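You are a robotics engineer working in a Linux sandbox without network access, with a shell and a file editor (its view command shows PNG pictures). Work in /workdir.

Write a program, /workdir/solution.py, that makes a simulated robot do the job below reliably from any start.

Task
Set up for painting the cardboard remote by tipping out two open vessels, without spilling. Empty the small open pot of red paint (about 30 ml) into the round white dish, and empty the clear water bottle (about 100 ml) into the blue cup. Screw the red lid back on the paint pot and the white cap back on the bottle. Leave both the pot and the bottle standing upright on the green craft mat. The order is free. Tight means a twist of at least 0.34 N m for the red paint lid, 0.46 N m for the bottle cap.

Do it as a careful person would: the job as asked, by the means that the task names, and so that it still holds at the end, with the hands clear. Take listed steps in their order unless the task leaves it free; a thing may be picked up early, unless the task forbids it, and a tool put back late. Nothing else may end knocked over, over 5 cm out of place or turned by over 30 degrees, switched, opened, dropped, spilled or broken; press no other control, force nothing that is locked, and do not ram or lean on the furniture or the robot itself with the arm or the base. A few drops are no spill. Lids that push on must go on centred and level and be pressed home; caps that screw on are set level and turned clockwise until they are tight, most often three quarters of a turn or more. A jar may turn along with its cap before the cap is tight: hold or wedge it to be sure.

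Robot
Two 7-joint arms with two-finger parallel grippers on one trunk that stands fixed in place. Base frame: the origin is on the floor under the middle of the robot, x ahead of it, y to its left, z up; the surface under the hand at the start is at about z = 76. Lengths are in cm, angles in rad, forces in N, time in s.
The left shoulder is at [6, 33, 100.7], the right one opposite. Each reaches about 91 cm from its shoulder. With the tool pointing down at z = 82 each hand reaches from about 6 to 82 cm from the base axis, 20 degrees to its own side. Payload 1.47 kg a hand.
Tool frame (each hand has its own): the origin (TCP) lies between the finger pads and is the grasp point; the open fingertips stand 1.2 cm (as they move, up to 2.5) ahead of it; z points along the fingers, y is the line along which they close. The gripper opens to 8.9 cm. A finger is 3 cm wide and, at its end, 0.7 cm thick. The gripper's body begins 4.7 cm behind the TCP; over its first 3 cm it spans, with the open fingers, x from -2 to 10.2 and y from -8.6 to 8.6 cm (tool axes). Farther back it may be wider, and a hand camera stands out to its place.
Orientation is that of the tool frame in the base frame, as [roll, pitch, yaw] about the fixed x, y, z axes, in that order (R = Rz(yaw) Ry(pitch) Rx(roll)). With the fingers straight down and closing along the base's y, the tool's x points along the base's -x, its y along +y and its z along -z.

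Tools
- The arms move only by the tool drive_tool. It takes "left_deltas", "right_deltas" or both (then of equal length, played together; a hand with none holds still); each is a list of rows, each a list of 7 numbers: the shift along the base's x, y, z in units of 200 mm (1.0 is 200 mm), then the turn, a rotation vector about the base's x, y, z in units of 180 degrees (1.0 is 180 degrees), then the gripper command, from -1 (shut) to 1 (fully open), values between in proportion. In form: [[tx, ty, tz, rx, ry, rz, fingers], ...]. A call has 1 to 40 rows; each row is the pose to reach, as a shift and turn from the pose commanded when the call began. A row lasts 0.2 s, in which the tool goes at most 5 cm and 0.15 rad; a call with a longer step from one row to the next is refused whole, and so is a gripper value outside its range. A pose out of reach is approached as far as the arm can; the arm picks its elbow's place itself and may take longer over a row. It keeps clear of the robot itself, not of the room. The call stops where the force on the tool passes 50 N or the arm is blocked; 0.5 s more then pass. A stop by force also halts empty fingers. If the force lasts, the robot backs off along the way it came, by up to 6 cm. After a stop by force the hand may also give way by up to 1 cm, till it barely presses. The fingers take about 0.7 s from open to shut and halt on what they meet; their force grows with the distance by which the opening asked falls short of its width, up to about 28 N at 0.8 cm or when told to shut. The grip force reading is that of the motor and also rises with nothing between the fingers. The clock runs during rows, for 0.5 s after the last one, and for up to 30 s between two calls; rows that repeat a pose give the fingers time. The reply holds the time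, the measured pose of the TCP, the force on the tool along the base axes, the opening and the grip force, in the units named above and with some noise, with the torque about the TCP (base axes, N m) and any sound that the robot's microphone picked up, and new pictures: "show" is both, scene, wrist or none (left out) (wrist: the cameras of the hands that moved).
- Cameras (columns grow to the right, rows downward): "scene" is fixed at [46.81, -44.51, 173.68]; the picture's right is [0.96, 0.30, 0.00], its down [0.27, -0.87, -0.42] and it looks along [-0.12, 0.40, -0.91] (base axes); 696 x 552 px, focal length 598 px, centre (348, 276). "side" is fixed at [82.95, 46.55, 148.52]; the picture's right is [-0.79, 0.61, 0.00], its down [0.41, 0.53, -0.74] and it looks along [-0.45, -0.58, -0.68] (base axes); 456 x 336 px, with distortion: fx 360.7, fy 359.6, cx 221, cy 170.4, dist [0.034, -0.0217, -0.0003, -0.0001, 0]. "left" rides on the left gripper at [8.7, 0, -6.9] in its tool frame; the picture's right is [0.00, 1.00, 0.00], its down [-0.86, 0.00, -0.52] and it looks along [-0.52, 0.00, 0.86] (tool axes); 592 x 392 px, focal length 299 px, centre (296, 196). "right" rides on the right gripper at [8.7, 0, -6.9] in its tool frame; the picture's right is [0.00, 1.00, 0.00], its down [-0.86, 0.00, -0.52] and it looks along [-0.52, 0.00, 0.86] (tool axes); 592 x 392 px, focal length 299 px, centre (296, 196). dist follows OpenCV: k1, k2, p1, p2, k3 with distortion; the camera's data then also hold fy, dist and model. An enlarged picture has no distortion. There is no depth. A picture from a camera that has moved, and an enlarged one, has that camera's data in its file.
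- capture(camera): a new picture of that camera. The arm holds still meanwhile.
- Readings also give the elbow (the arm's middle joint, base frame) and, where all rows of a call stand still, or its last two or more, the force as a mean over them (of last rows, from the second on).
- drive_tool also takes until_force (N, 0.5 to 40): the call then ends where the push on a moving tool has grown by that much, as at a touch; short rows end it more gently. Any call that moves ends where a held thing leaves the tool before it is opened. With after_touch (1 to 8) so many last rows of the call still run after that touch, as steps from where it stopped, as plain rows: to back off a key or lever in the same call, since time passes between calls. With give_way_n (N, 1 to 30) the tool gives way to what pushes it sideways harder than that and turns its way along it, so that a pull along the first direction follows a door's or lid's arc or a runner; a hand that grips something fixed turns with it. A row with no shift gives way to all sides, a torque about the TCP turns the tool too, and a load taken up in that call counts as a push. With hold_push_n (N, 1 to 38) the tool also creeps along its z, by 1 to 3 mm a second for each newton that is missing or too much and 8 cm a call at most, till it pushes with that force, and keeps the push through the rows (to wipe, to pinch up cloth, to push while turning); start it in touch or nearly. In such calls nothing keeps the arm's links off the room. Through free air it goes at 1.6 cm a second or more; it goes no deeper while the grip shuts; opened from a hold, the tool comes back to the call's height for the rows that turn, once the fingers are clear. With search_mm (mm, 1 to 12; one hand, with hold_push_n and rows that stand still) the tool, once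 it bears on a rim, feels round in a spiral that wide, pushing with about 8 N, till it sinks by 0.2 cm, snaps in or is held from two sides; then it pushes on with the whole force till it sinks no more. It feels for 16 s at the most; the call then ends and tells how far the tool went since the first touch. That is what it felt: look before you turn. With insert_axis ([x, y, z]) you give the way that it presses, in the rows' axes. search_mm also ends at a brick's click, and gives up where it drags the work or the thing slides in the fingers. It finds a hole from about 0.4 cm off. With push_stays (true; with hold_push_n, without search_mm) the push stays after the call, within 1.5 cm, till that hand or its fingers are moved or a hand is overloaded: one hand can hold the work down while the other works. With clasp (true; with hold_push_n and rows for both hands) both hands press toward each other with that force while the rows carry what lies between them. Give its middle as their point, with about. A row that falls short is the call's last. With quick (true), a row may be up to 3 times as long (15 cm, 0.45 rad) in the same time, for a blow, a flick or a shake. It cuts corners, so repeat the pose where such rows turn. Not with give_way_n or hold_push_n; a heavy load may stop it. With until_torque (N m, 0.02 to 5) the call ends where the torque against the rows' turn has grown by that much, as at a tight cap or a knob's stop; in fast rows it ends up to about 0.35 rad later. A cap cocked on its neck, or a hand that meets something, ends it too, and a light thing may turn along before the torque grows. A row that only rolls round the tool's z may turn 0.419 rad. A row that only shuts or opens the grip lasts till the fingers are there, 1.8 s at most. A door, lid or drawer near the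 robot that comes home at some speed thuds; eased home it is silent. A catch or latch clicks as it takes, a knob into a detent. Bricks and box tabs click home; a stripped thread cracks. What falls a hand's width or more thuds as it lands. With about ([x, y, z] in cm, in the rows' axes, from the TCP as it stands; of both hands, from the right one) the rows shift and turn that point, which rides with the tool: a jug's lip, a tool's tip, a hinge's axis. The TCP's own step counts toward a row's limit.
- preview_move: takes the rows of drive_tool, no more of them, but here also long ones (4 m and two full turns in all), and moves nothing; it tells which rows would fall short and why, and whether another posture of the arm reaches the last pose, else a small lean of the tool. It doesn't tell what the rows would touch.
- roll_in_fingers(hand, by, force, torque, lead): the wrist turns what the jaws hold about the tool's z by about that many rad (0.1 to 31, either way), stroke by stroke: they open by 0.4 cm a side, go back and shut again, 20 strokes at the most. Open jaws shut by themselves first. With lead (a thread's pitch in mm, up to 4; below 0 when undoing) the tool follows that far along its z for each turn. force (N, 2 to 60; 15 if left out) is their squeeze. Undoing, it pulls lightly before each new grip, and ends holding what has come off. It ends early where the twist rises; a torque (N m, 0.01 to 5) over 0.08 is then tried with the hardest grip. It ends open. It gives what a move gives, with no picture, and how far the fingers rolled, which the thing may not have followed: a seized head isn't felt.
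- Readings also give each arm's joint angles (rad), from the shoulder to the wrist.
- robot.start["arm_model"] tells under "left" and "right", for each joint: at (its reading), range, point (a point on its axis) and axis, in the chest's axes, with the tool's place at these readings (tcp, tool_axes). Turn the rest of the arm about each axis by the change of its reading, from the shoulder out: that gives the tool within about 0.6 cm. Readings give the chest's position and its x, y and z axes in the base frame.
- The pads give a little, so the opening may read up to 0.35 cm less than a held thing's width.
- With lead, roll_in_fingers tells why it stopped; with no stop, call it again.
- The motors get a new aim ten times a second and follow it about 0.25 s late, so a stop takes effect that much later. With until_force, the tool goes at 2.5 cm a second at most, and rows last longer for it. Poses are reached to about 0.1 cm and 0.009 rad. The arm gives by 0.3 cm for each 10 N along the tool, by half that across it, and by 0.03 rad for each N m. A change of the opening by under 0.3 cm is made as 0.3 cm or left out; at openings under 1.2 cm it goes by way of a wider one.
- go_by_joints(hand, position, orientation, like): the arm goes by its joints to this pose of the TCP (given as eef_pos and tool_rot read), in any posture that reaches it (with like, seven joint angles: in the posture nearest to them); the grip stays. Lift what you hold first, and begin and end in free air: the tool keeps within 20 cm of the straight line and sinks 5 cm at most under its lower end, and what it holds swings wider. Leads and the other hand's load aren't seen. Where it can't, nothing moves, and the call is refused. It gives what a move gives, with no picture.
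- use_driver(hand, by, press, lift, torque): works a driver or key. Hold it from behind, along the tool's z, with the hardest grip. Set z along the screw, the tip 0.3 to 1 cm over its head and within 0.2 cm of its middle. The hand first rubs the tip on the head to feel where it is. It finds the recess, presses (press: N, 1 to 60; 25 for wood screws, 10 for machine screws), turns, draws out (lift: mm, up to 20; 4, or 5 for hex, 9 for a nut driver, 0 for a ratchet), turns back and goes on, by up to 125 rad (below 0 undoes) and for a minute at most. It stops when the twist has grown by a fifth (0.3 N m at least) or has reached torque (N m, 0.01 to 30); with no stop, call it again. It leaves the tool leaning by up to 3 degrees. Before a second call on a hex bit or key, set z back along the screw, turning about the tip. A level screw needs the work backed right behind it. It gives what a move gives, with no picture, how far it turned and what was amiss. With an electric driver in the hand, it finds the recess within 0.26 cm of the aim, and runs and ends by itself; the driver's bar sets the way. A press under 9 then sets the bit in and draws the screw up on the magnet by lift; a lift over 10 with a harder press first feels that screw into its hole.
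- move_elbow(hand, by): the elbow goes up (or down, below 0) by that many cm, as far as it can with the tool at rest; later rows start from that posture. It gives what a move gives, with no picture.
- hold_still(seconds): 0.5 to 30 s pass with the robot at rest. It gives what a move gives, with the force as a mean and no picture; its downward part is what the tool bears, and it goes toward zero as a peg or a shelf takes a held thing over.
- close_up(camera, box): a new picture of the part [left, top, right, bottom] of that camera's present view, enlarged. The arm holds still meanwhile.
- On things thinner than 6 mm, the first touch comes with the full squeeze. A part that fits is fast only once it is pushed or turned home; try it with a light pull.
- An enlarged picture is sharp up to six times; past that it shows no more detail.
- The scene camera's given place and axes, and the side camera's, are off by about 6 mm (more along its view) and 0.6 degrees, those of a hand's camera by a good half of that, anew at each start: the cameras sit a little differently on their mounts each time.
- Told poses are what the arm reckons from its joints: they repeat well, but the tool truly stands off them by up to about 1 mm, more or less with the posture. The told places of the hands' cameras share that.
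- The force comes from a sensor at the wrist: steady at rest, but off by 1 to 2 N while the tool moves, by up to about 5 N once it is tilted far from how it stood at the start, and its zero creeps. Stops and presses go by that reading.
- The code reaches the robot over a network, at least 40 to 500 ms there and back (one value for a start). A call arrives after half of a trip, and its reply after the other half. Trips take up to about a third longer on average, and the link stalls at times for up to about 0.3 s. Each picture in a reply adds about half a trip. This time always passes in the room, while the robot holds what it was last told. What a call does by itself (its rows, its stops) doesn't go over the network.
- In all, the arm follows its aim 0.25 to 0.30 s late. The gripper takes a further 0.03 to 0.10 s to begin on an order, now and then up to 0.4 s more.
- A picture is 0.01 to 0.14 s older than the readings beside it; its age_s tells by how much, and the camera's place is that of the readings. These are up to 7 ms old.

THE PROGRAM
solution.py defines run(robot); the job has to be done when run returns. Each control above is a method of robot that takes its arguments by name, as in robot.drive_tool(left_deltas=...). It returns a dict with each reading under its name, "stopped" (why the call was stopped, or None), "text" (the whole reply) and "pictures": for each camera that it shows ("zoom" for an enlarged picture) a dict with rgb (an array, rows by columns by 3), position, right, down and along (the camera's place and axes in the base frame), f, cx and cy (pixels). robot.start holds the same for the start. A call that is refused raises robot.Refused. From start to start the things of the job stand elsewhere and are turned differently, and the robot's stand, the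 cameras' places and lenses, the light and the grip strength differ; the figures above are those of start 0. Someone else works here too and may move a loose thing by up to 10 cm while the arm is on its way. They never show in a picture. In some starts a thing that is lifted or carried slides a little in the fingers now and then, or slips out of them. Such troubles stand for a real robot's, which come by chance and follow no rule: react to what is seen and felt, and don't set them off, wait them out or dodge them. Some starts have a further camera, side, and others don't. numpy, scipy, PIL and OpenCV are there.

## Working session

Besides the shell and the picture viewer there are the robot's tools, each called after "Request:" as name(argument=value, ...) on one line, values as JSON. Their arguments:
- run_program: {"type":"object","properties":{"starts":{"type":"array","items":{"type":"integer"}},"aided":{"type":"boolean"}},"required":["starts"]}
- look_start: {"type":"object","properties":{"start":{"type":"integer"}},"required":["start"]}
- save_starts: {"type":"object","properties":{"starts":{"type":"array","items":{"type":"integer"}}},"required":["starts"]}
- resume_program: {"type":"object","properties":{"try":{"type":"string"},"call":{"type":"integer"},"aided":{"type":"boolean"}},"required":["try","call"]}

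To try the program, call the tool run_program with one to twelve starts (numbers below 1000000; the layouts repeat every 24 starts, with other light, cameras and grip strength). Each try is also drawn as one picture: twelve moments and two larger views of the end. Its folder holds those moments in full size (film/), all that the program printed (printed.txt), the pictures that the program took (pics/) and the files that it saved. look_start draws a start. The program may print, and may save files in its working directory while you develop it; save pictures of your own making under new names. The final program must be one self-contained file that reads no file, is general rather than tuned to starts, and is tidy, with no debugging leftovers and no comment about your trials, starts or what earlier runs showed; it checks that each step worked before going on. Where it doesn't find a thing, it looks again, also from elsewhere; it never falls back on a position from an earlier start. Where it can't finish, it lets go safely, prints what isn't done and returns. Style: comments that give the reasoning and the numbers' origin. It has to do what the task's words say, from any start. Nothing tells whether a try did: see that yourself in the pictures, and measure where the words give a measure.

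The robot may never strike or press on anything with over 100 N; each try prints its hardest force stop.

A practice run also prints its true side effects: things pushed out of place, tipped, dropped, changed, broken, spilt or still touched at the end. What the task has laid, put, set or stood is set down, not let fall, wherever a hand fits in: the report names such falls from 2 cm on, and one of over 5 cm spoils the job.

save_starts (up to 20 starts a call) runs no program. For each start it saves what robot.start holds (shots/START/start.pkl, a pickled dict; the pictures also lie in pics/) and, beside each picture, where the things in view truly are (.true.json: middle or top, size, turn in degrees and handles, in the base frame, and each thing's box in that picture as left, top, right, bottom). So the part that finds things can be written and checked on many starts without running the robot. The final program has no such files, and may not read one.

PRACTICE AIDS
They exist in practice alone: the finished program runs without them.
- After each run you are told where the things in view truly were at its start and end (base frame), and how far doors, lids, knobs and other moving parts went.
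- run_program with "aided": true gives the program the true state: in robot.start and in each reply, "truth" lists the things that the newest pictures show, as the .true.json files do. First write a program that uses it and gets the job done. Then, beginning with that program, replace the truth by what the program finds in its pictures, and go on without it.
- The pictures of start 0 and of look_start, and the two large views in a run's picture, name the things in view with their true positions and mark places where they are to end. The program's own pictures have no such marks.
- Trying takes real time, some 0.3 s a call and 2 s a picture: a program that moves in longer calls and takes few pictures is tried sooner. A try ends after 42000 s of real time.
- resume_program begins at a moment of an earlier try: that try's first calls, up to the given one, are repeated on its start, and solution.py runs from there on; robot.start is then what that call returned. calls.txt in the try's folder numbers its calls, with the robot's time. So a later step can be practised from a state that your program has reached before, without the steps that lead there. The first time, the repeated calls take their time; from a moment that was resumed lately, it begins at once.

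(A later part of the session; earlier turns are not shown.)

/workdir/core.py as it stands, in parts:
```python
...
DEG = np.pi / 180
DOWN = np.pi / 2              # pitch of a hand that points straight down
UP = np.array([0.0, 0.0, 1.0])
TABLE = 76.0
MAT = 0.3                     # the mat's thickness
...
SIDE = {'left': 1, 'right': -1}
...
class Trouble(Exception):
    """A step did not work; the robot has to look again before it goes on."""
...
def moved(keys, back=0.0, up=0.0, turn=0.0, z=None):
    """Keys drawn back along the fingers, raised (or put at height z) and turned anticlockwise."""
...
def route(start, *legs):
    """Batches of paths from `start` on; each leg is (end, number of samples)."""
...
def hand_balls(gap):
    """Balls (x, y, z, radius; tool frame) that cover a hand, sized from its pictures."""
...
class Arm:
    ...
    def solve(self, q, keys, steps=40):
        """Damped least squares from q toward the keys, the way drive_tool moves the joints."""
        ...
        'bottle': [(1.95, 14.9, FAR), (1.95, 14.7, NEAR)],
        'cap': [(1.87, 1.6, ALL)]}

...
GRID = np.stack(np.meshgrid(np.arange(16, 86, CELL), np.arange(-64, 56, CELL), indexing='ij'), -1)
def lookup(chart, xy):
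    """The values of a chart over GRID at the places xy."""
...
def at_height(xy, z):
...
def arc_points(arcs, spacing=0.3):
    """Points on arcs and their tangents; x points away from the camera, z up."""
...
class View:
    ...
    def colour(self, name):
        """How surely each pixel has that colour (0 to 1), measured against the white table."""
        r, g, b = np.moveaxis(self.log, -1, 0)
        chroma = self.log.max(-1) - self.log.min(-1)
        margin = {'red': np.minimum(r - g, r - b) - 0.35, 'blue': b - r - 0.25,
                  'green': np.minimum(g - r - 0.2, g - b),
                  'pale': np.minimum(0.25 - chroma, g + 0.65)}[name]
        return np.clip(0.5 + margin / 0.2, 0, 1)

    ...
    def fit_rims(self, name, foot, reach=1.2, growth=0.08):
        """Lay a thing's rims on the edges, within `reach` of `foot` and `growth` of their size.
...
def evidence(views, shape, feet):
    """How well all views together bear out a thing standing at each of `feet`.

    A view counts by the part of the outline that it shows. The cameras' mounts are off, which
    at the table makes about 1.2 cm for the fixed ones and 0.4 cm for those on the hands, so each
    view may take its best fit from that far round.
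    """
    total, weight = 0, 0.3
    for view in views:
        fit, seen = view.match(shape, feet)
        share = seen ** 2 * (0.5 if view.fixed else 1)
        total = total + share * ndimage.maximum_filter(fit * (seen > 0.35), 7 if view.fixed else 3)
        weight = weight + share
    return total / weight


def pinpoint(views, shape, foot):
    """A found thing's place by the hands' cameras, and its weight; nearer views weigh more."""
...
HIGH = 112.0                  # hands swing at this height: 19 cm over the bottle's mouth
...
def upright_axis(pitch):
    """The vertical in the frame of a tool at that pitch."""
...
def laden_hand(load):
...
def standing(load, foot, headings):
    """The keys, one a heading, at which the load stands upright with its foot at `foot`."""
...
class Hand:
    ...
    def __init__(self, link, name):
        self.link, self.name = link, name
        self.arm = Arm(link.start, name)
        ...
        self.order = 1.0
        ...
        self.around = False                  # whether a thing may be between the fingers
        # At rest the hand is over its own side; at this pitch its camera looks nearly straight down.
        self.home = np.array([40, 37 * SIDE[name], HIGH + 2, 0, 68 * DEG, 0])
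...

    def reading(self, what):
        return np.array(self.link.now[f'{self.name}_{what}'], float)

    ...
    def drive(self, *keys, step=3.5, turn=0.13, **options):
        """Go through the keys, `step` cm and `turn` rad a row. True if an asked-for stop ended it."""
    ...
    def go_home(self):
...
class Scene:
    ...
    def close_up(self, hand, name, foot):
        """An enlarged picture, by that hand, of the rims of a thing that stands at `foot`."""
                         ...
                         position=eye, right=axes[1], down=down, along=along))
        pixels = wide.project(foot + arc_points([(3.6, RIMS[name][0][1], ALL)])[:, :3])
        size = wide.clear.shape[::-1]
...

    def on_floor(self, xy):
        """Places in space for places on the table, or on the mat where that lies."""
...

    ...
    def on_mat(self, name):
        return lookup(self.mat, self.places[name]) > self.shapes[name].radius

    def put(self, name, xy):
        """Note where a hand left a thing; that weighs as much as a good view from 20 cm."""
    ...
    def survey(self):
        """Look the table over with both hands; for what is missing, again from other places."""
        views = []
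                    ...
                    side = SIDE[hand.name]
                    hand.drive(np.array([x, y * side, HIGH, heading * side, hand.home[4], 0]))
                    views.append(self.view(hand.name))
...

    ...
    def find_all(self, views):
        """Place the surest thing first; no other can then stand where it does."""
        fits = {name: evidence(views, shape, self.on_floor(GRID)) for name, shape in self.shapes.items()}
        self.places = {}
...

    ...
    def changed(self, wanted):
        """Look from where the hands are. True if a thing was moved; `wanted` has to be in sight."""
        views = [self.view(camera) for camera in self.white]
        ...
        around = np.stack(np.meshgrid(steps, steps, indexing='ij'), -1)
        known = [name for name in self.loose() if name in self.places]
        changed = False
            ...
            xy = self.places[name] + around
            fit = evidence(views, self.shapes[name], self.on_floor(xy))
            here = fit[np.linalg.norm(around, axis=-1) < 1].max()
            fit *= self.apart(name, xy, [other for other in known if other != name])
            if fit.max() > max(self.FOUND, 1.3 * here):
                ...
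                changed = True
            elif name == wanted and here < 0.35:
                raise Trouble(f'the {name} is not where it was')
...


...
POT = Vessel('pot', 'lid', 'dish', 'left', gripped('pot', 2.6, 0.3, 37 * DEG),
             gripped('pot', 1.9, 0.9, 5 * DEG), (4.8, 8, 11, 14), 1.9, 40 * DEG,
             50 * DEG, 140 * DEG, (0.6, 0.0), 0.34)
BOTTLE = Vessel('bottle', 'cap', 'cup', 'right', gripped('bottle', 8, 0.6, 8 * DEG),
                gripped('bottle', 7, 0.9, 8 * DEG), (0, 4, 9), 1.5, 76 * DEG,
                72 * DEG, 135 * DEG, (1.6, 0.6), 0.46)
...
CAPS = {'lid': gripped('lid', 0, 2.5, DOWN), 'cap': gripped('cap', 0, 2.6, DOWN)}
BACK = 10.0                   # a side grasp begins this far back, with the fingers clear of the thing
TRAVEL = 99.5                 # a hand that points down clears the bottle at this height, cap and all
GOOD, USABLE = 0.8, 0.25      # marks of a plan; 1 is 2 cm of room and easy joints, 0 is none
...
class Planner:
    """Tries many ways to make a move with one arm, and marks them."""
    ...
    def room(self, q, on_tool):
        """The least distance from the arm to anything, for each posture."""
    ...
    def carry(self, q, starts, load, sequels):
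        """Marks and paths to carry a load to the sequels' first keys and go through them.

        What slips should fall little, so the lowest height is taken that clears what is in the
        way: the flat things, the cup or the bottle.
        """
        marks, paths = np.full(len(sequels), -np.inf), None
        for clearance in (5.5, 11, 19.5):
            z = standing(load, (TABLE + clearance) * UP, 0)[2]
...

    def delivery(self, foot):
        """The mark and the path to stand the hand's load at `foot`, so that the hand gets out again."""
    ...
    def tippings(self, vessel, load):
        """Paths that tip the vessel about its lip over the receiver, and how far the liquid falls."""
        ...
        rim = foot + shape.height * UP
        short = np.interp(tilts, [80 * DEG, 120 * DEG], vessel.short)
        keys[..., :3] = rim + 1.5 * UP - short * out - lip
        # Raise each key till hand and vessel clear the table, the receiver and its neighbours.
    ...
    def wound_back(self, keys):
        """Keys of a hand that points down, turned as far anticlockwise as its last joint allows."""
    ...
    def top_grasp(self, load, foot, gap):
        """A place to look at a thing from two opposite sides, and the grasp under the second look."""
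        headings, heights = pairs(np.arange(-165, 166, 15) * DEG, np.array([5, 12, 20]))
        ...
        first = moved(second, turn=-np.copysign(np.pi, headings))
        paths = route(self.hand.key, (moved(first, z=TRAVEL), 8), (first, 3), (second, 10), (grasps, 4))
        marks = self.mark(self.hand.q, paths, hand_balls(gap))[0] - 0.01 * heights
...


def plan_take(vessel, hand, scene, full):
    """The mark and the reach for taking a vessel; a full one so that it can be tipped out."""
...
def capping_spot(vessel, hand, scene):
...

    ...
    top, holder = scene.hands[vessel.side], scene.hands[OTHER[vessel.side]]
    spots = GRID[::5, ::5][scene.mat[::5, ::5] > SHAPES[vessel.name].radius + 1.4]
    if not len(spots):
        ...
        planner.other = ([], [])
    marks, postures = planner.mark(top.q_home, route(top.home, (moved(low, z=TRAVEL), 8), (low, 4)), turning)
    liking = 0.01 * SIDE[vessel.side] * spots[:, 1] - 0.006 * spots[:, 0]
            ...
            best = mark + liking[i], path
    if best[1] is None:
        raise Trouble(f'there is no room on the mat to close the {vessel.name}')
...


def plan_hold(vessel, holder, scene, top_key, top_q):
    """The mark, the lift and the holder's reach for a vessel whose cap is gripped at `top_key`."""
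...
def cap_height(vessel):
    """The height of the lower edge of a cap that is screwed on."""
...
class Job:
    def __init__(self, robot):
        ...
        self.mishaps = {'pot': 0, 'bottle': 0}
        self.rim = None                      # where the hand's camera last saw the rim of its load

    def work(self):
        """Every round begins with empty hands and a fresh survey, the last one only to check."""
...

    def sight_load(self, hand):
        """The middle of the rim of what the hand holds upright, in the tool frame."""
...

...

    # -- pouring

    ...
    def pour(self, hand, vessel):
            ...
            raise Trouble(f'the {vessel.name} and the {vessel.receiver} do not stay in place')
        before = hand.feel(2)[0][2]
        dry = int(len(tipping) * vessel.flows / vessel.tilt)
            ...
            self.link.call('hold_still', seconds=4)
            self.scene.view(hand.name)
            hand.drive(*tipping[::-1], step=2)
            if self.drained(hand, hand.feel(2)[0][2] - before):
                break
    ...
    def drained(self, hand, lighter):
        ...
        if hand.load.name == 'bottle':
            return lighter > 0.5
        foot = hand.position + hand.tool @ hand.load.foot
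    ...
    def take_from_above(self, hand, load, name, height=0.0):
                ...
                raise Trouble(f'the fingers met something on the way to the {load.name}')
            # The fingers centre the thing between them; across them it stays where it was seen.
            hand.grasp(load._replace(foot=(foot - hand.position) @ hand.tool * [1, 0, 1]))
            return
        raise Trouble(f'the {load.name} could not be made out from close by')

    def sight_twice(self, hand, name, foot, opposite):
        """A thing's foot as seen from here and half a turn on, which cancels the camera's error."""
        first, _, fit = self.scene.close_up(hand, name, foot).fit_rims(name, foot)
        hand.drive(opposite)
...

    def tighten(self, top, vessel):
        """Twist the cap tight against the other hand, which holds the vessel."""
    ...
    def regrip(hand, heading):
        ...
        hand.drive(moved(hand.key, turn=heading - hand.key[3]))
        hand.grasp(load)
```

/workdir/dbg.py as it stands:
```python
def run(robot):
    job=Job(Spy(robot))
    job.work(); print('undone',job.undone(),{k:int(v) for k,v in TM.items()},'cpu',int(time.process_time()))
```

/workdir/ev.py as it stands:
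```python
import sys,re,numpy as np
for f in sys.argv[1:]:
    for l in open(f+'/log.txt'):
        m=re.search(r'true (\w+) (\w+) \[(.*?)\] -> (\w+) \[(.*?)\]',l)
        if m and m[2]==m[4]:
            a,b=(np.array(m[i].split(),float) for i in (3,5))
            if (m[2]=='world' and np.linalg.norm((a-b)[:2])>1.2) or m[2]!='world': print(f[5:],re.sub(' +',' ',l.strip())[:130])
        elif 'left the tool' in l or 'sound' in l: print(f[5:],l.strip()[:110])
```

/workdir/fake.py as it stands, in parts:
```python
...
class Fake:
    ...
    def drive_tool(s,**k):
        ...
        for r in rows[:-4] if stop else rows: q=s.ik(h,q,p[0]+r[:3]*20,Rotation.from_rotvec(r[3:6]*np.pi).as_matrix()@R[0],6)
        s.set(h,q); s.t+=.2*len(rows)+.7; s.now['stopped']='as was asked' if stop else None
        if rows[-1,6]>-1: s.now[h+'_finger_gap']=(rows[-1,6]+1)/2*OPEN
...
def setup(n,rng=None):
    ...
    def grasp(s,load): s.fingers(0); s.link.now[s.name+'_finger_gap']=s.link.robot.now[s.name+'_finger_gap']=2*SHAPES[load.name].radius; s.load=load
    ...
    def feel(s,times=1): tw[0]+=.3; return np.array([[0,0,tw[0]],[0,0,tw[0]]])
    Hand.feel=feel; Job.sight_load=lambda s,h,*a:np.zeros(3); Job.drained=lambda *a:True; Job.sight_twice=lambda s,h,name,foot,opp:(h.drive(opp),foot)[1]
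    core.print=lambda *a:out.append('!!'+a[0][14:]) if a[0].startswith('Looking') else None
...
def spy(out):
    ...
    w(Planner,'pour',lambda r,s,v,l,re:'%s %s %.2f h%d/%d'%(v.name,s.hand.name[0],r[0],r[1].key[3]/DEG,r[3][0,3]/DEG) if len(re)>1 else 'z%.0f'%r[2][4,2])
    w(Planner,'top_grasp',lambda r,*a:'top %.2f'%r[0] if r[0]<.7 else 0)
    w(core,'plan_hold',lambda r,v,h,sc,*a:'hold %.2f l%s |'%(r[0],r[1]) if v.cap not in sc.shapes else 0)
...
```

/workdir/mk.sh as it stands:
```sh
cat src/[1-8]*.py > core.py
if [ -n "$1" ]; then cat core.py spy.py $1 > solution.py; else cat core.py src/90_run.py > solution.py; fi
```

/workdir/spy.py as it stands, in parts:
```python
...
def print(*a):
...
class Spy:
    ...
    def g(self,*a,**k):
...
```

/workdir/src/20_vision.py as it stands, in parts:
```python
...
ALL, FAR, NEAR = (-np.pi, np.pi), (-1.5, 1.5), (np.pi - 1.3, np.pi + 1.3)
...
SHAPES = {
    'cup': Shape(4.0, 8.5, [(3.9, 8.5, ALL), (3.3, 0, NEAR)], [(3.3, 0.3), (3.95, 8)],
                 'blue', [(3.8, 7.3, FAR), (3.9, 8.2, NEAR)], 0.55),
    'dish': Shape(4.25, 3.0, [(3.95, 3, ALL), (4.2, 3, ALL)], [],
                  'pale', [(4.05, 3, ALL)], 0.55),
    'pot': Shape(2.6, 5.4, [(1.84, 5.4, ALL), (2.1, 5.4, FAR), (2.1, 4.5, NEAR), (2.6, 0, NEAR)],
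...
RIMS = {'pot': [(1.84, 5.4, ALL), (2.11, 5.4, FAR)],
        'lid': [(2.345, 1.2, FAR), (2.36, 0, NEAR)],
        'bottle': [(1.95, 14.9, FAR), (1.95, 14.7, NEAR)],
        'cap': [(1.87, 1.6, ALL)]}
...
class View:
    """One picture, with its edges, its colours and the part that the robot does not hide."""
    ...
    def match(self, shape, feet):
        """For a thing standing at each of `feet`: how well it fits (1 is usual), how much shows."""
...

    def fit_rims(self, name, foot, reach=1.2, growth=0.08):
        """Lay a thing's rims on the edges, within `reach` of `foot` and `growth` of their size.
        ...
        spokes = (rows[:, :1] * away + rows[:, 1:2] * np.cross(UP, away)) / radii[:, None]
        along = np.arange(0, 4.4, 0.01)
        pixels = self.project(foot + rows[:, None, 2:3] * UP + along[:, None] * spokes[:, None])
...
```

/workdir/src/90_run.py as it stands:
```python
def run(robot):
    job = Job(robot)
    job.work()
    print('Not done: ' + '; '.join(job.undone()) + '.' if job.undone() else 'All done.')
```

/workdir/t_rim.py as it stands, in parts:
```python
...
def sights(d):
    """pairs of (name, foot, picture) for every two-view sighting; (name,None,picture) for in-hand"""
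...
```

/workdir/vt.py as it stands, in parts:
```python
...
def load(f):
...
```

```bash
cd /workdir && python - <<'E'
p='src/20_vision.py'; s=open(p).read()
s=s.replace("'bottle': [(1.95, 14.9, FAR), (1.95, 14.7, NEAR)],","'bottle': [(1.66, 14.9, ALL), (1.95, 14.9, FAR), (1.95, 14.7, NEAR), (1.67, 14.64, FAR)],")
s=s.replace("reach=1.2, growth=0.08","reach=1.7, growth=0.16").replace("along = np.arange(0, 4.4, 0.01)","along = np.arange(0, 5, 0.01)")
open(p,'w').write(s)
E
sh mk.sh dbg.py; cat > t_hand.py <<'E'
from t_rim import *
import time
def small(p,f):
    s=f/p['f']; im=cv2.resize(p['rgb'],None,fx=s,fy=s,interpolation=cv2.INTER_AREA)
    return dict(p,rgb=im,f=f,cx=p['cx']*s,cy=p['cy']*s)
LO={'pot':POT.grip,'bottle':BOTTLE.grip,**CAPS}
AR=dict(RIMS); AR['cap']=[(1.87,1.6,ALL),(1.9,0,NEAR)]; AR['pot']=[(1.84,5.4,ALL),(2.11,5.4,ALL)]
for d in sorted(glob.glob('runs/01[89]*')):
    o={}
    for n,foot,f in sights(d):
        if foot is not None or len(o.get(n,[]))>=3: continue
        p=vt.load(f); y=p['right']; x=-.857*p['down']-.516*p['along']; z=np.cross(x,y); T=np.c_[x,y,z]; tcp=p['position']-T@[8.7,0,-6.9]
        v=View(small(p,150)); v.colour=lambda c:v.clear
        st=np.arange(-2.5,2.51,.08); g=np.stack(np.meshgrid(st,st[22:-22],st),-1).reshape(-1,len(st),3)
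        t=time.time()
        fit,seen=v.match(SHAPES[n]._replace(arcs=AR[n],wall=[],usual=1),tcp+(LO[n].foot+g)@T.T)
        b=g.reshape(-1,3)[np.argmax(fit*seen)]; o.setdefault(n,[]).append(np.r_[b[[0,2]],(fit*seen).max()])
    print(d[-2:],' | '.join('%s %s'%(n,' '.join('%.1f,%.1f(%.2f)'%(*(a[:2]-(i>0)*v[0][:2]),a[2]) for i,a in enumerate(v))) for n,v in o.items()),'%.1f'%(time.time()-t))
E
python t_hand.py
```

```text
26 pot -0.3,0.5(0.79) -0.1,0.1(0.70) -0.1,0.0(0.69) | lid -0.3,0.5(0.88) -0.1,0.0(0.84) 0.2
27 pot 0.3,0.1(0.74) 0.0,0.1(0.79) 0.0,0.2(0.77) | lid 0.1,0.1(0.96) 0.0,0.0(0.92) 0.2
28 pot 0.7,-0.7(0.72) -0.9,0.7(0.68) 0.1,-0.1(0.67) | lid -0.0,-1.1(0.55) 0.0,0.0(0.56) 0.0,-0.1(0.52) | bottle 0.7,-0.3(0.54) -0.2,1.2(0.64) 0.0,0.0(0.64) | cap 0.1,-0.3(0.52) 0.1,-0.2(0.46) 0.0,-0.1(0.41) 0.2
29 pot -0.0,0.3(0.81) 0.0,-0.1(0.71) 0.1,-0.2(0.67) | lid -0.0,0.5(0.93) 0.0,-0.1(0.88) | bottle 0.3,1.2(0.53) 0.0,-0.2(0.64) 0.0,-0.3(0.65) | cap -0.3,0.4(0.57) 0.2,-0.2(0.45) 0.2
30 pot 0.1,-0.0(0.83) -0.1,-0.1(0.80) 0.0,-0.1(0.66) | lid 0.1,0.1(0.90) -0.1,0.0(0.87) | bottle 0.4,1.3(0.58) 0.0,-0.2(0.61) 0.0,-0.5(0.54) | cap -0.3,0.2(0.54) 0.1,-0.1(0.53) 0.2
31 pot -1.2,1.1(0.77) 0.0,-0.1(0.78) 1.1,-1.0(0.67) | lid -0.2,0.2(0.95) 0.0,-0.1(0.88) | bottle 0.4,1.3(0.57) 0.1,-0.4(0.67) -0.6,-0.3(0.64) | cap -0.3,-0.3(0.55) 0.1,-0.1(0.35) 0.2
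32 pot 0.1,0.5(0.73) -0.1,0.0(0.79) -0.1,0.0(0.62) | lid -0.1,0.3(0.93) 0.0,0.0(0.89) | bottle -0.3,0.7(0.64) 0.0,0.0(0.52) 0.0,0.1(0.66) | cap -0.3,0.4(0.53) -0.2,0.1(0.45) 0.3
33 pot 0.2,0.1(0.82) 0.0,0.0(0.70) 0.0,0.0(0.69) | lid 0.1,-0.0(0.94) 0.0,0.0(0.87) | bottle 0.3,0.4(0.60) -0.1,0.7(0.57) -0.1,0.4(0.52) | cap -0.1,0.2(0.55) 0.1,-0.1(0.49) 0.3
```

```bash
cd /workdir && cat > ed.py <<'E'
class F:
    def __init__(s,n): s.p='src/'+n+'.py'; s.s=open(s.p).read()
    def r(s,a,b):
        assert s.s.count(a)==1,(s.p,s.s.count(a),a); s.s=s.s.replace(a,b); open(s.p,'w').write(s.s); return s
    def between(s,a,b,new):
        assert s.s.count(a)==1,(s.p,s.s.count(a),a)
        i=s.s.index(a); j=s.s.index(b,i) if b else len(s.s); s.s=s.s[:i]+new+s.s[j:]; open(s.p,'w').write(s.s); return s
E
cp -r src tmp/src_019; python - <<'E'
from ed import F
v=F('20_vision')
v.r('''    """How well all views together bear out a thing standing at each of `feet`.
''','''    """How well all views together bear out a thing standing at each of `feet`, and their weight.
''').r("    return total / weight\n\n\ndef pinpoint","    return total / weight, weight\n\n\ndef pinpoint")
v.r("'cap': [(1.87, 1.6, ALL)]}","'cap': [(1.87, 1.6, ALL), (1.9, 0, NEAR)]}")
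r=F('30_rig')
r.between("        # At rest the hand is over its own side;","\n    def reading",'''        # An idle hand keeps to its own side and looks across the table, to see what the other hides.
        self.home = np.array([40, 32 * SIDE[name], HIGH + 4, -80 * DEG * SIDE[name], 35 * DEG, 0])
        self.q_home = self.arm.solve(np.array([0, 0, 0, 1.7, 0, 1.3, 0]), self.home[None])[0][0]
''')
s=F('40_scene')
s.r("hand.drive(np.array([x, y * side, HIGH, heading * side, hand.home[4], 0]))","hand.drive(np.array([x, y * side, HIGH, heading * side, 68 * DEG, 0]))")
s.r('''"""Look the table over with both hands; for what is missing, again from other places."""''','''"""Look down on the table with both hands; for what is missing, again from other places."""''')
s.r("fits = {name: evidence(views, shape, self.on_floor(GRID)) for name, shape in self.shapes.items()}","fits = {name: evidence(views, shape, self.on_floor(GRID))[0]\n                for name, shape in self.shapes.items()}")
s.r('''            fit = evidence(views, self.shapes[name], self.on_floor(xy))
            here = fit[np.linalg.norm(around, axis=-1) < 1].max()
''','''            fit, shown = evidence(views, self.shapes[name], self.on_floor(xy))
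            here = fit[middle].max()
            if name == wanted:
                print('wanted', name, here, shown[middle].mean(), fit.max())
''').r("        known = [name for","        middle = np.linalg.norm(around, axis=-1) < 1\n        known = [name for")
s.r("elif name == wanted and here < 0.35:","elif name == wanted and here < 0.3 and shown[middle].mean() > 0.7:")
s.r("`wanted` has to be in sight.","`wanted` must not be gone.")
s.r("return lookup(self.mat, self.places[name]) > self.shapes[name].radius","\"\"\"Whether the whole foot is on the mat, as far as the chart's 0.7 cm of error can tell.\"\"\"\n        return lookup(self.mat, self.places[name]) > self.shapes[name].radius - 0.7")
s.r("arc_points([(3.6, RIMS","arc_points([(4.2, RIMS")
s.r('''    def on_floor(self, xy):''','''    def sight_load(self, hand, foot):
        """Offsets from `foot` in the tool frame, and how well the rims of the load fit at each."""
        picture = self.link.robot.capture(camera=hand.name)['pictures'][hand.name]
        # At half size an edge is as wide as a step of the search.
        view = View(dict(picture, rgb=cv2.pyrDown(picture['rgb']),
                         **{size: picture[size] / 2 for size in ('f', 'cx', 'cy')}))
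        steps = 0.08 * np.arange(-30, 31)
        offsets = np.stack(np.meshgrid(steps, steps[20:-20], steps), -1).reshape(-1, len(steps), 3)
        shape = SHAPES[hand.load.name]._replace(arcs=RIMS[hand.load.name], wall=[], colour='any', usual=1)
        fit, seen = view.match(shape, hand.position + (foot + offsets) @ hand.tool.T)
        return offsets.reshape(-1, 3), (fit * seen).ravel()

    def on_floor(self, xy):''')
v.r("""                  'pale': np.minimum(0.25 - chroma, g + 0.65)}[name]""","""                  'pale': np.minimum(0.25 - chroma, g + 0.65), 'any': 1 + chroma}[name]""")
p=F('50_plan')
p.r("for clearance in (5.5, 11, 19.5):","for clearance in (2.5, 5.5, 11, 19.5):").r("        way: the flat things, the cup or the bottle.","        way: only flat things, the dish, the cup or the bottle.")
p.r('''        short = np.interp(tilts, [80 * DEG, 120 * DEG], vessel.short)
''','''        # The vessel begins beside the receiver, where it can stay low and hides nothing.
        short = np.interp(tilts, [0, vessel.flows - 10 * DEG, 80 * DEG, 120 * DEG],
                          [shape.radius + 4, vessel.short[0], *vessel.short])
''')
p.r("TRAVEL = 99.5 ","LOOK = 9.5                    # from this far over a rim, the camera sees all of it past a held cap\nTRAVEL = 99.5 ")
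p.r("spots = GRID[::5, ::5][scene.mat[::5, ::5] > SHAPES[vessel.name].radius + 1.4]","spots = GRID[::2, ::2][scene.mat[::2, ::2] > SHAPES[vessel.name].radius + 1.2]")
p.between("    marks, postures = planner.mark(top.q_home","    if best[1] is None",'''    high = moved(low, z=max(TRAVEL, TABLE + MAT + RIMS[vessel.name][0][1] + LOOK))
    marks, postures = planner.mark(top.q_home, route(top.home, (high, 8), (low, 4)), turning)
    liking = 0.01 * SIDE[vessel.side] * spots[:, 1] - 0.006 * spots[:, 0]
    liking -= liking.max()
    best = -np.inf, None
    for _ in range(14):
        i = np.argmax(marks + liking)
        if marks[i] + liking[i] < best[0] + 0.15 or marks[i] <= 0:
            break
        carried, path = Planner(hand, scene).delivery(scene.on_floor(spots[i]))
        mark = min(marks[i], carried, plan_hold(vessel, holder, scene, low[i], postures[i, -1])[0])
        print('plan spot', spots[i], marks[i], carried, mark)
        if mark > 0 and mark + liking[i] > best[0]:
            best = mark + liking[i], path
        marks[np.linalg.norm(spots - spots[i], axis=1) < 2.5] = 0
''')
j=F('60_job')
j.r("        self.rim = None                      # where the hand's camera last saw the rim of its load\n","        self.bias = None                     # how far off its true place a hand's camera sees the load\n")
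j.between("    def sight_load(self, hand):","    # -- pouring",'''    def note_grip(self, hand):
        offsets, fit = self.scene.sight_load(hand, hand.load.foot)
        self.bias = offsets[np.argmax(fit - 0.05 * np.linalg.norm(offsets, axis=1))]
        print('in hand', hand.load.name, self.bias, fit.max())

    def follow_slide(self, hand):
        """Bring the place of an upright load in the hand up to date. True if it has slid."""
        offsets, fit = self.scene.sight_load(hand, hand.load.foot + self.bias)
        # One camera tells distance poorly, so of two like fits the slide straight down is taken.
        aside = np.linalg.norm(np.cross(offsets, upright_axis(hand.load.pitch)), axis=1)
        best = np.argmax(fit - 0.1 * aside)
        print('in hand', hand.load.name, offsets[best], fit[best], fit[np.linalg.norm(offsets, axis=1) < 0.13].max())
        if fit[best] < 0.1 + 1.3 * fit[np.linalg.norm(offsets, axis=1) < 0.13].max():
            return False
        print('SLID')
        hand.load = hand.load._replace(foot=hand.load.foot + offsets[best] * [1, 0, 1])
        return True

''')
j.r('''                    self.rim = None
                    self.rim = self.sight_load(hand)
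''','''                    self.note_grip(hand)
''')
j.r("before = hand.feel(2)[0][2]","before = hand.feel(3)[0][2]").r("hand.feel(2)[0][2] - before","hand.feel(3)[0][2] - before").r("return lighter > 0.5","return lighter > 0.4")
j.r("            self.scene.view(hand.name)\n","")
j.r('''            # The fingers centre the thing between them; across them it stays where it was seen.
            hand.grasp(load._replace(foot=(foot - hand.position) @ hand.tool * [1, 0, 1]))
            return
''','''            hand.grasp(load)
            # The fingers centre a thing only between them, so they grip again a quarter turn on.
            foot = at_height((hand.position + hand.tool @ load.foot)[:2], foot[2])
            self.regrip(hand, (first[3] + second[3]) / 2)
            hand.load = load._replace(foot=(foot - hand.position) @ hand.tool * [1, 0, 1])
            self.note_grip(hand)
            return
''')
p.r("paths = route(self.hand.key, (moved(first, z=TRAVEL), 8), (first, 3), (second, 10), (grasps, 4))","paths = route(self.hand.key, (moved(first, z=TRAVEL), 8), (first, 3), (second, 10), (grasps, 4),\n                      (moved(grasps, turn=-np.copysign(DOWN, headings)), 5))")
p.r('''and the grasp under the second look."""''','''and a grasp with room to turn."""''')
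j.between("        first, _, fit = self.scene.close_up","    def tighten",'''        first, size, fit = self.scene.close_up(hand, name, foot).fit_rims(name, foot)
        hand.drive(opposite)
        second, other_size, other_fit = self.scene.close_up(hand, name, foot).fit_rims(name, foot)
        print('sight', name, foot, first, second, size, other_size, fit, other_fit)
        if min(fit, other_fit) < 0.35 or np.linalg.norm(first - second) > 2.6:
            return None
        # A camera that is nearer than it is told to be enlarges the offset as much as the rims.
        under = at_height(opposite[:2], foot[2])
        return under + (first + second - 2 * under) / (size + other_size)

    def put_cap_on(self, hand, vessel):
        """Set the cap on the standing vessel and screw it down till the vessel turns along."""
        scene = self.scene
        for _ in range(3):
            foot = scene.foot(vessel.name)
            look = moved(standing(hand.load, foot, hand.key[3]), z=foot[2] + RIMS[vessel.name][0][1] + LOOK)
            planner = Planner(hand, scene)
            hand.drive(*planner.carry(hand.q, hand.key, hand.load, look[None, None])[1][0], step=2.5)
            wound = planner.wound_back(look)
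            hand.drive(moved(wound, turn=-np.pi))
            if scene.changed(vessel.name):
                continue
            foot = self.sight_twice(hand, vessel.name, foot, wound)
            self.follow_slide(hand)
            if foot is not None:
                mouth = foot + SHAPES[vessel.name].height * UP
                if self.seat(hand, mouth) and self.screw_down(hand, vessel, mouth):
                    break
            hand.drive(moved(hand.key, z=look[2]), step=1)
        else:
            raise Trouble(f'the {vessel.cap} does not go onto the {vessel.name}')
        self.capped.add(vessel.name)
        del scene.shapes[vessel.cap], scene.places[vessel.cap]
        scene.shapes[vessel.name] = SHAPES['shut ' + vessel.name]
        scene.put(vessel.name, hand.position)

    @staticmethod
    def seat(hand, mouth):
        """Get the cap over the neck, with half a millimetre of play. True if it went down on it.

        Rubbing or turning on the rim would tip the light vessel, so the cap only touches it. Where
        it lands on the rim it lifts off and tries beside, along a spiral out to 1.5 mm.
        """
        on_rim = standing(hand.load, mouth, hand.key[3])
        for n in range(15):
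            key = on_rim + 0.04 * np.sqrt(n) * np.array([np.cos(2.4 * n), np.sin(2.4 * n), 0, 0, 0, 0])
            hand.drive(moved(key, up=1), moved(key, up=0.5), step=1.5)
            hand.drive(moved(key, up=-1.6), step=0.06, until_force=2.5)
            depth = on_rim[2] - hand.position[2]
            print('depth', depth)
            if depth > 0.3:
                return True
            on_rim[2] -= min(depth, 0)
            hand.drive(moved(hand.key, up=0.5))
        return False

    @staticmethod
    def screw_down(hand, vessel, mouth):
        """Turn a seated cap as far as the wrist goes. One that has not sunk by then is turned off."""
        seated = hand.key
        hand.drive(moved(seated, turn=-320 * DEG), hold_push_n=8, until_torque=0.2)
        for _ in range(3):                   # take the push off; the arm gives 0.03 cm a newton
            push = hand.reading('contact_force')[2]
            if push > 1.5:
                hand.drive(moved(hand.key, up=0.035 * push))
        depth = mouth[2] + hand.load.foot[2] - hand.position[2]
        print('snug', depth, 'turned', (seated[3] - hand.key[3]) / DEG)
        if depth > 0.6 * (SHAPES[vessel.name].height - cap_height(vessel)):
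            return True
        hand.drive(moved(seated, up=0.15))
        return False

''')
E
sed -i "s/Job.sight_load=lambda s,h,\*a:np.zeros(3)/Job.note_grip=Job.follow_slide=lambda s,h:False/; s/s.now\['stopped'\]='as was asked' if stop else None/s.now['stopped']='as was asked' if stop else None; s.now[h+'_torque']=[0,0,1e3]/" fake.py
sed -i "s/    core.print=lambda.*/    core.print=lambda *a:out.append('!!'+a[0][14:]) if a[0].startswith('Looking') else out.append('s%.1f,%.1f,%.1f'%a[2:]) if a[0]=='plan spot' and a[4]<.7 else None/" fake.py
sh mk.sh dbg.py; cat par.sh; time sh par.sh fake.py $(seq 0 23)
```

```text
export OMP_NUM_THREADS=1 OPENBLAS_NUM_THREADS=1; sh mk.sh; f=$1; shift
echo "$@" | tr ' ' '\n' | xargs -P2 -n3 python $f | sort -n
0 OK pot l 0.94 h-59/-115 z81 s1.0,0.6,0.6 s1.0,0.2,0.2 s1.0,0.9,0.7 s1.0,1.0,0.7 s1.0,0.7,0.7 hold 0.86 l4.8 | bottle r 0.94 h80/115 z87 hold 0.82 l4 | 8s/327
1 OK pot l 0.97 h-100/-100 z81 s1.0,0.6,0.6 hold 0.86 l4.8 | bottle r 0.96 h80/115 z87 hold 0.72 l0 | 6s/329
2 OK pot l 0.94 h-110/-115 z84 s1.0,-0.2,-0.2 s1.0,-0.2,-0.2 s1.0,0.0,0.0 s1.0,-0.3,-0.3 s1.0,0.7,0.7 s1.0,-0.1,-0.1 s1.0,0.4,0.4 s1.0,0.7,0.7 hold 0.89 l8 | bottle r 0.97 h80/85 z87 hold 0.88 l4 | 13s/326
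3 FAIL pot l 0.97 h-70/-70 z81 top 0.31 hold 0.80 l4.8 | bottle r 0.95 h70/115 z87 s1.0,0.7,0.7 s1.0,0.4,0.4 s1.0,0.6,0.6 top -0.47 !! there is no way to take the cap from above. top -0.47 !! there is no way to take the cap from above. t 7s/239
4 OK pot l 0.95 h-80/-130 z81 s1.0,-0.1,-0.1 s1.0,-0.1,-0.1 s1.0,0.3,0.3 s1.0,-0.1,-0.1 s1.0,0.2,0.2 hold 0.82 l4.8 | bottle r 0.77 h59/115 z104 hold 0.72 l0 | 6s/328
5 OK pot l 0.97 h-80/-85 z81 s1.0,-0.2,-0.2 s1.0,-0.2,-0.2 s1.0,0.0,0.0 s1.0,-0.3,-0.3 s1.0,0.0,0.0 s1.0,0.0,0.0 s1.0,0.4,0.4 s1.0,-0.2,-0.2 s1.0,0.4,0.4 s1.0,0.6,0.6 s1.0,0.5,0.5 hold 0.81 l4.8 | bottle r 0.96 h70/100 z87 hold 0.89 l4 9s/327
6 OK pot l 0.90 h50/20 z82 hold 0.87 l4.8 | bottle r -0.04 h119/160 bottle l 0.95 h-110/-115 z87 s1.0,0.7,0.7 hold 0.81 l0 | 6s/327
7 OK pot l 0.97 h-90/-85 z81 s1.0,0.6,0.6 s1.0,0.5,0.5 s1.0,0.7,0.7 s1.0,0.5,0.5 hold 0.86 l4.8 | bottle r 0.96 h59/85 z87 s1.0,0.8,0.7 hold 0.87 l4 | 8s/336
8 OK pot l 0.93 h20/20 z81 hold 0.87 l4.8 | bottle r 0.93 h80/160 z87 hold 0.95 l0 | 6s/327
9 OK pot l 0.97 h-80/-85 z81 s1.0,-0.4,-0.4 s1.0,-0.4,-0.4 s1.0,0.2,0.2 s1.0,-0.4,-0.4 s1.0,0.6,0.6 s1.0,0.0,0.0 s1.0,0.5,0.5 s1.0,0.2,0.2 s1.0,0.4,0.4 hold 0.83 l4.8 | bottle r 0.97 h100/100 z87 hold 0.89 l4 | 10s/325
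10 OK pot l 0.84 h-80/-145 z82 hold 0.86 l4.8 | bottle r 0.97 h100/100 z87 hold 0.70 l0 | 7s/327
11 OK pot l 0.97 h-100/-100 z81 s1.0,0.7,0.7 s1.0,0.0,0.0 s1.0,0.3,0.3 hold 0.88 l4.8 | bottle r 0.93 h59/145 z87 s1.0,0.8,0.7 hold 0.79 l0 | 8s/326
12 OK pot l 0.40 h-130/-115 pot r 0.96 h119/130 z82 s1.0,0.5,0.5 s1.0,0.5,0.5 s1.0,1.0,0.7 s1.0,0.5,0.5 s1.0,0.5,0.5 s1.0,1.0,0.7 s1.0,1.0,0.7 s1.0,0.5,0.5 s1.0,1.0,0.7 s1.0,1.0,0.5 top 0.68 hold 0.84 l4.8 | bottle r 0.96 h100/130 z87 h 17s/321
13 OK pot l 0.97 h-100/-100 z81 s1.0,0.3,0.3 s1.0,0.3,0.3 s1.0,0.5,0.5 s1.0,0.1,0.1 s1.0,0.7,0.7 s1.0,0.1,0.1 hold 0.87 l4.8 | bottle r 0.95 h140/160 z87 s1.0,0.8,0.7 hold 0.89 l4 | 11s/327
14 OK pot l 0.94 h-90/-160 z82 top 0.53 hold 0.87 l4.8 | bottle r 0.94 h70/130 z87 s1.0,0.8,0.7 hold 0.95 l0 | 5s/328
15 OK pot l 0.96 h-119/-130 z81 s1.0,-0.4,-0.4 s1.0,-0.4,-0.4 s1.0,-0.1,-0.1 s1.0,-0.4,-0.4 s1.0,0.5,0.5 s1.0,-0.0,-0.0 s1.0,-0.4,-0.4 s1.0,0.5,0.5 s1.0,0.0,0.0 hold 0.87 l4.8 | bottle r 0.96 h70/100 z87 hold 0.88 l4 | 9s/328
16 OK pot l 0.95 h-100/-145 z81 hold 0.67 l8 | bottle r 0.96 h80/115 z87 hold 0.83 l0 | 6s/322
17 OK pot l 0.97 h-80/-85 z82 s1.0,0.6,0.6 s1.0,0.3,0.3 hold 0.86 l4.8 | bottle r 0.97 h90/85 z87 hold 0.88 l4 | 6s/327
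18 OK pot l 0.93 h-80/-130 z81 s1.0,0.2,0.2 s1.0,0.3,0.3 hold 0.86 l4.8 | bottle r 0.95 h70/115 z87 hold 0.88 l4 | 7s/328
19 OK pot l 0.97 h-90/-85 z81 s1.0,0.1,0.1 s1.0,0.3,0.3 s1.0,0.5,0.5 s1.0,0.1,0.1 s1.0,0.6,0.6 s1.0,0.6,0.6 s1.0,-0.2,-0.2 s1.0,0.6,0.6 s1.0,0.3,0.3 s1.0,0.6,0.6 s1.0,0.6,0.6 s1.0,0.4,0.4 hold 0.86 l4.8 | bottle r 0.95 h90/130 z87 hold  10s/328
20 OK pot l 0.18 h40/-40 pot r 0.34 h40/130 z98 s1.0,0.8,0.7 hold 0.86 l4.8 | bottle r 0.49 h100/160 bottle l 0.88 h-140/-160 z88 s1.0,0.9,0.4 s1.0,0.9,0.3 s1.0,0.7,0.1 s1.0,0.9,0.7 s1.0,0.9,0.7 s1.0,0.8,0.4 s1.0,0.5,0.1 s1.0,0.9,0.7 s1 21s/318
21 OK pot l 0.91 h-29/-145 z82 hold 0.83 l4.8 | bottle r 0.96 h70/100 z87 hold 0.96 l0 | 4s/330
22 OK pot l 0.97 h-100/-100 z82 s1.0,0.3,0.3 s1.0,0.4,0.4 hold 0.87 l4.8 | bottle r 0.95 h59/115 z87 hold 0.89 l0 | 5s/323
23 OK pot l 0.91 h-100/-85 z81 s1.0,-0.1,-0.1 s1.0,0.0,0.0 s1.0,0.4,0.4 s1.0,-0.0,-0.0 s1.0,0.3,0.3 s1.0,0.2,0.2 s1.0,0.0,0.0 s1.0,0.2,0.2 s1.0,0.6,0.6 s1.0,0.3,0.3 hold 0.87 l4.8 | bottle r 0.30 h170/160 bottle l 0.97 h-110/-115 z87 ho 10s/324
real	1m52.389s
user	3m22.069s
sys	0m3.345s
```

```bash
cd /workdir && python - <<'E'
from ed import F
p=F('50_plan')
p.r("laden_hand(load))[0] - 0.01 * clearance","laden_hand(load))[0] - 0.02 * (clearance - 2.5)")
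p.r("axis=1) < 2.5] = 0","axis=1) < 2 + 3 * (1 - max(mark, 0))] = 0")
p.r("""    liking -= liking.max()
""","""    if vessel.cap in scene.places:           # the hand will need room round the cap, too
        liking += 0.04 * np.minimum(np.linalg.norm(spots - scene.places[vessel.cap], axis=1), 15)
    liking -= liking.max()
""")
p.between("    def top_grasp(self","\n\ndef plan_take",'''    def top_grasp(self, load, foot, gap):
        """The mark, two opposite looks at a thing, and the turn for which its grasp has room."""
        headings, heights, turns = (a.ravel() for a in np.meshgrid(
            np.arange(-165, 166, 15) * DEG, [5, 12, 20], [np.pi / 2, 0]))
        inward = -np.copysign(1, headings)
        grasps = standing(load, foot, headings)
        second = moved(grasps, z=np.minimum(grasps[:, 2] + heights, TRAVEL))
        first = moved(second, turn=inward * np.pi)
        paths = route(self.hand.key, (moved(first, z=TRAVEL), 8), (first, 3), (second, 10),
                      (grasps, 4), (moved(grasps, turn=inward * turns), 5))
        marks = self.mark(self.hand.q, paths, hand_balls(gap))[0] - 0.01 * heights
        best = np.argmax(marks + 0.2 * turns - 0.01 * np.abs(first[:, 3] - self.hand.key[3]))
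        return marks[best], first[best], second[best], (inward * turns)[best]
''')
j=F('60_job')
j.r("mark, first, second, grasp = planner","mark, first, second, turn = planner").r("grasp = standing(load, foot, grasp[3])","grasp = standing(load, foot, second[3])")
j.between("            # The fingers centre a thing only","            hand.load = load._replace",'''            if turn:                         # fingers centre a thing only between them: grip across
                foot = at_height((hand.position + hand.tool @ load.foot)[:2], foot[2])
                self.regrip(hand, grasp[3] + turn)
''')
E
sed -i "s/ else out.append('s%.1f,%.1f,%.1f'%a\[2:\]) if a\[0\]=='plan spot' and a\[4\]<.7 else None/ else out.append('s%.1f'%a[4]) if a[0]=='plan spot' else None/; s/'top %.2f'%r\[0\] if r\[0\]<.7 else 0/'top %.2f t%d'%(r[0],r[3]) if r[0]<.7 or not r[3] else 0/" fake.py
sh par.sh fake.py $(seq 0 23) | cut -c1-200
```

```text
0 OK pot l 0.96 h-59/-100 z81 s0.6 s0.4 s0.7 s0.8 s0.8 hold 0.81 l4.8 | bottle r 0.95 h70/115 z87 s0.7 s0.5 s0.7 hold 0.89 l4 | 7s/326
1 OK pot l 0.98 h-100/-100 z81 s0.7 s0.5 s0.8 s0.8 hold 0.81 l4.8 | bottle r 0.96 h80/115 z87 s0.7 s0.7 s0.7 s0.7 hold 0.80 l0 | 6s/327
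2 OK pot l 0.93 h-110/-115 z84 s-0.1 s-0.3 s0.7 s0.4 s0.7 s0.8 s0.8 hold 0.90 l8 | bottle r 0.97 h70/85 z87 s0.7 hold 0.88 l4 | 9s/326
3 OK pot l 0.99 h-59/-70 z81 s0.8 s0.8 top 0.95 t0 hold 0.80 l4.8 | bottle r 0.95 h70/115 z87 s0.7 s0.7 s0.3 hold 0.89 l4 | 6s/322
4 OK pot l 0.96 h-70/-130 z81 s-0.1 s-0.1 s0.8 s0.5 s0.9 hold 0.71 l8 | bottle r 0.63 h59/115 z104 s0.7 hold 0.88 l4 | 7s/332
5 OK pot l 0.99 h-80/-85 z81 s-0.2 s-0.4 s0.1 s0.5 s0.7 s0.8 s0.8 hold 0.85 l4.8 | bottle r 0.97 h70/100 z87 s0.7 hold 0.89 l4 | 7s/327
6 OK pot l 0.90 h50/20 z82 s0.8 s0.8 hold 0.87 l4.8 | bottle r -0.02 h119/160 bottle l 0.95 h-110/-115 z87 s0.7 s0.7 s0.7 s0.6 s0.7 s0.6 s0.5 s0.7 s0.7 s0.7 s0.2 s0.7 s0.7 s-0.4 hold 0.81 l0 | 11s/327
7 OK pot l 0.99 h-80/-85 z81 s0.1 s0.5 s0.8 s0.5 s0.6 s0.6 s0.8 s0.7 s0.8 hold 0.86 l4.8 | bottle r 0.97 h59/85 z87 s0.7 s0.7 s0.7 s0.7 s0.7 s0.7 s0.7 s0.7 s-0.2 s0.7 s0.7 s0.7 s-0.4 hold 0.88 l4 | 15
8 OK pot l 0.93 h20/20 z81 s0.8 hold 0.87 l4.8 | bottle r 0.93 h70/160 z87 s0.7 s0.7 s0.7 s0.7 s0.7 s0.7 s0.7 s0.7 s0.7 s0.7 s0.7 s0.7 s0.7 s0.7 hold 0.95 l0 | 11s/327
9 OK pot l 0.98 h-80/-70 z81 s-0.4 s-0.4 s0.6 s0.6 s0.7 s0.6 s0.7 s0.8 s0.6 s0.7 s0.8 hold 0.86 l4.8 | bottle r 0.98 h100/100 z87 s0.7 hold 0.79 l9 | 9s/325
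10 OK pot l 0.85 h-80/-145 z82 s0.9 hold 0.86 l4.8 | bottle r 0.98 h100/100 z87 s0.7 s0.7 s0.7 s0.7 s0.7 s0.7 s0.7 s0.7 s0.7 hold 0.71 l0 | 8s/327
11 OK pot l 0.99 h-100/-100 z81 s0.8 hold 0.87 l4.8 | bottle r 0.93 h40/130 z87 s0.7 s0.7 s0.7 s0.7 s0.7 s0.7 s0.7 s0.7 s0.7 s0.7 s0.7 s0.7 s0.7 s0.7 hold 0.88 l4 | 11s/327
12 OK pot l 0.40 h-130/-115 pot r 0.96 h119/130 z82 s0.5 s0.5 s0.7 s0.5 s0.7 s0.7 s0.7 s0.5 s0.7 s0.7 s0.7 s0.5 s0.7 s0.7 top 0.68 t-1 hold 0.86 l4.8 | bottle r 0.96 h100/130 z87 s0.7 s0.7 s0.7 s0.7 s
13 OK pot l 0.98 h-100/-100 z81 s0.3 s0.1 s0.6 s0.0 s0.8 s0.8 s0.8 s0.6 hold 0.87 l4.8 | bottle r 0.95 h140/160 z87 s0.7 s0.7 s0.7 s0.7 s0.8 s0.7 s0.7 s0.7 s0.4 s0.7 hold 0.96 l0 | 11s/322
14 OK pot l 0.96 h-100/-145 z82 s0.9 top 0.95 t0 hold 0.87 l4.8 | bottle r 0.95 h70/130 z87 s0.7 s0.7 s0.7 s0.7 s0.7 s0.7 s0.7 s0.7 s0.7 s0.7 s0.7 s0.7 s0.7 s0.4 hold 0.95 l0 | 10s/324
15 OK pot l 0.97 h-110/-130 z81 s-0.3 s-0.3 s0.8 s0.5 s-0.3 hold 0.87 l4.8 | bottle r 0.97 h70/100 z87 s0.7 s0.7 s0.7 s0.7 s0.7 s0.7 s0.7 s0.7 s-0.6 hold 0.88 l4 | 10s/328
16 OK pot l 0.97 h-90/-145 z81 s0.8 hold 0.67 l8 | bottle r 0.96 h70/115 z87 s0.7 s0.7 s0.7 s0.7 s0.7 s0.7 s0.7 s0.7 s0.7 s0.7 s0.7 s0.7 s0.7 s0.4 hold 0.95 l0 | 11s/323
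17 OK pot l 0.99 h-70/-70 z82 s0.6 s0.4 s0.8 hold 0.83 l4.8 | bottle r 0.97 h90/85 z87 s0.7 s0.7 hold 0.88 l4 | 6s/327
18 OK pot l 0.95 h-80/-130 z81 s0.7 s0.1 s0.9 hold 0.86 l4.8 | bottle r 0.96 h70/115 z87 s0.7 s0.7 s0.7 s0.7 s0.7 s0.7 s0.7 s0.7 s0.2 s-1.7 hold 0.88 l4 | 10s/327
19 OK pot l 0.98 h-80/-70 z81 s-0.0 s0.0 s0.6 s0.2 s-0.1 s0.8 s0.3 hold 0.86 l4.8 | bottle r 0.96 h90/130 z87 s0.7 s0.7 s0.7 s0.7 s0.7 s-0.2 hold 0.84 l4 | 9s/327
20 OK pot l 0.20 h40/-40 pot r 0.19 h40/130 !! there is no way to take the pot from the side. pot l 0.20 h40/-40 pot r 0.19 h40/130 !! there is no way to take the pot from the side. bottle r 0.51 h100
21 OK pot l 0.91 h-29/-145 z82 s0.9 hold 0.83 l4.8 | bottle r 0.96 h59/100 z87 s0.7 s0.7 s0.7 s0.7 s0.7 s0.7 hold 0.96 l0 | 5s/330
22 OK pot l 0.98 h-90/-100 z82 s0.3 s-0.3 s0.8 s-0.1 s0.6 s0.8 s0.7 hold 0.87 l4.8 | bottle r 0.95 h59/115 z87 s0.7 s0.7 s0.7 s0.7 s0.7 s0.7 s-0.2 s0.7 s0.7 s0.7 s-1.9 s-0.2 s-1.0 hold 0.87 l4 | 13s/3
23 OK pot l 0.92 h-100/-85 z81 s-0.1 s-0.0 s0.2 s0.0 s0.7 s0.8 s0.8 s0.8 hold 0.87 l4.8 | bottle r 0.30 h170/160 bottle l 0.98 h-110/-115 z87 s0.7 s0.7 s0.7 s0.7 s0.7 s0.7 s0.7 s0.5 s0.4 s0.2 hold 0.8
```

```bash
cd /workdir && cat > t_c.py <<'E'
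from fake import *
out=setup(4); r=Fake(4); job=Job(r)
for h in job.hands.values(): h.go_home()
h=job.hands['right']; print(job.scene.places)
m,reach=plan_take(BOTTLE,h,job.scene,True); P=Planner(h,job.scene,'bottle','cup'); T,f=P.tippings(BOTTLE,BOTTLE.grip)
print(m,reach.key,lookup(job.scene.clutter,job.scene.places['bottle']))
print(P.room(reach.q[None],laden_hand(BOTTLE.grip)))
E
python t_c.py
```

```text
{'cup': array([ 39.3, -19. ]), 'dish': array([43.8,  3.3]), 'pot': array([42.8, 33. ]), 'lid': array([36.7, 18.6]), 'bottle': array([ 58.3, -33.8]), 'cap': array([ 62.72, -19.49])}
0.6299456062055062 [ 58.   -34.31  84.08   1.05   0.14   0.  ] 0.8062257748298356
[-2.59]
```

```bash
cd /workdir && sh mk.sh dbg.py && python -c "import solution"
```

```text
(no output)
```

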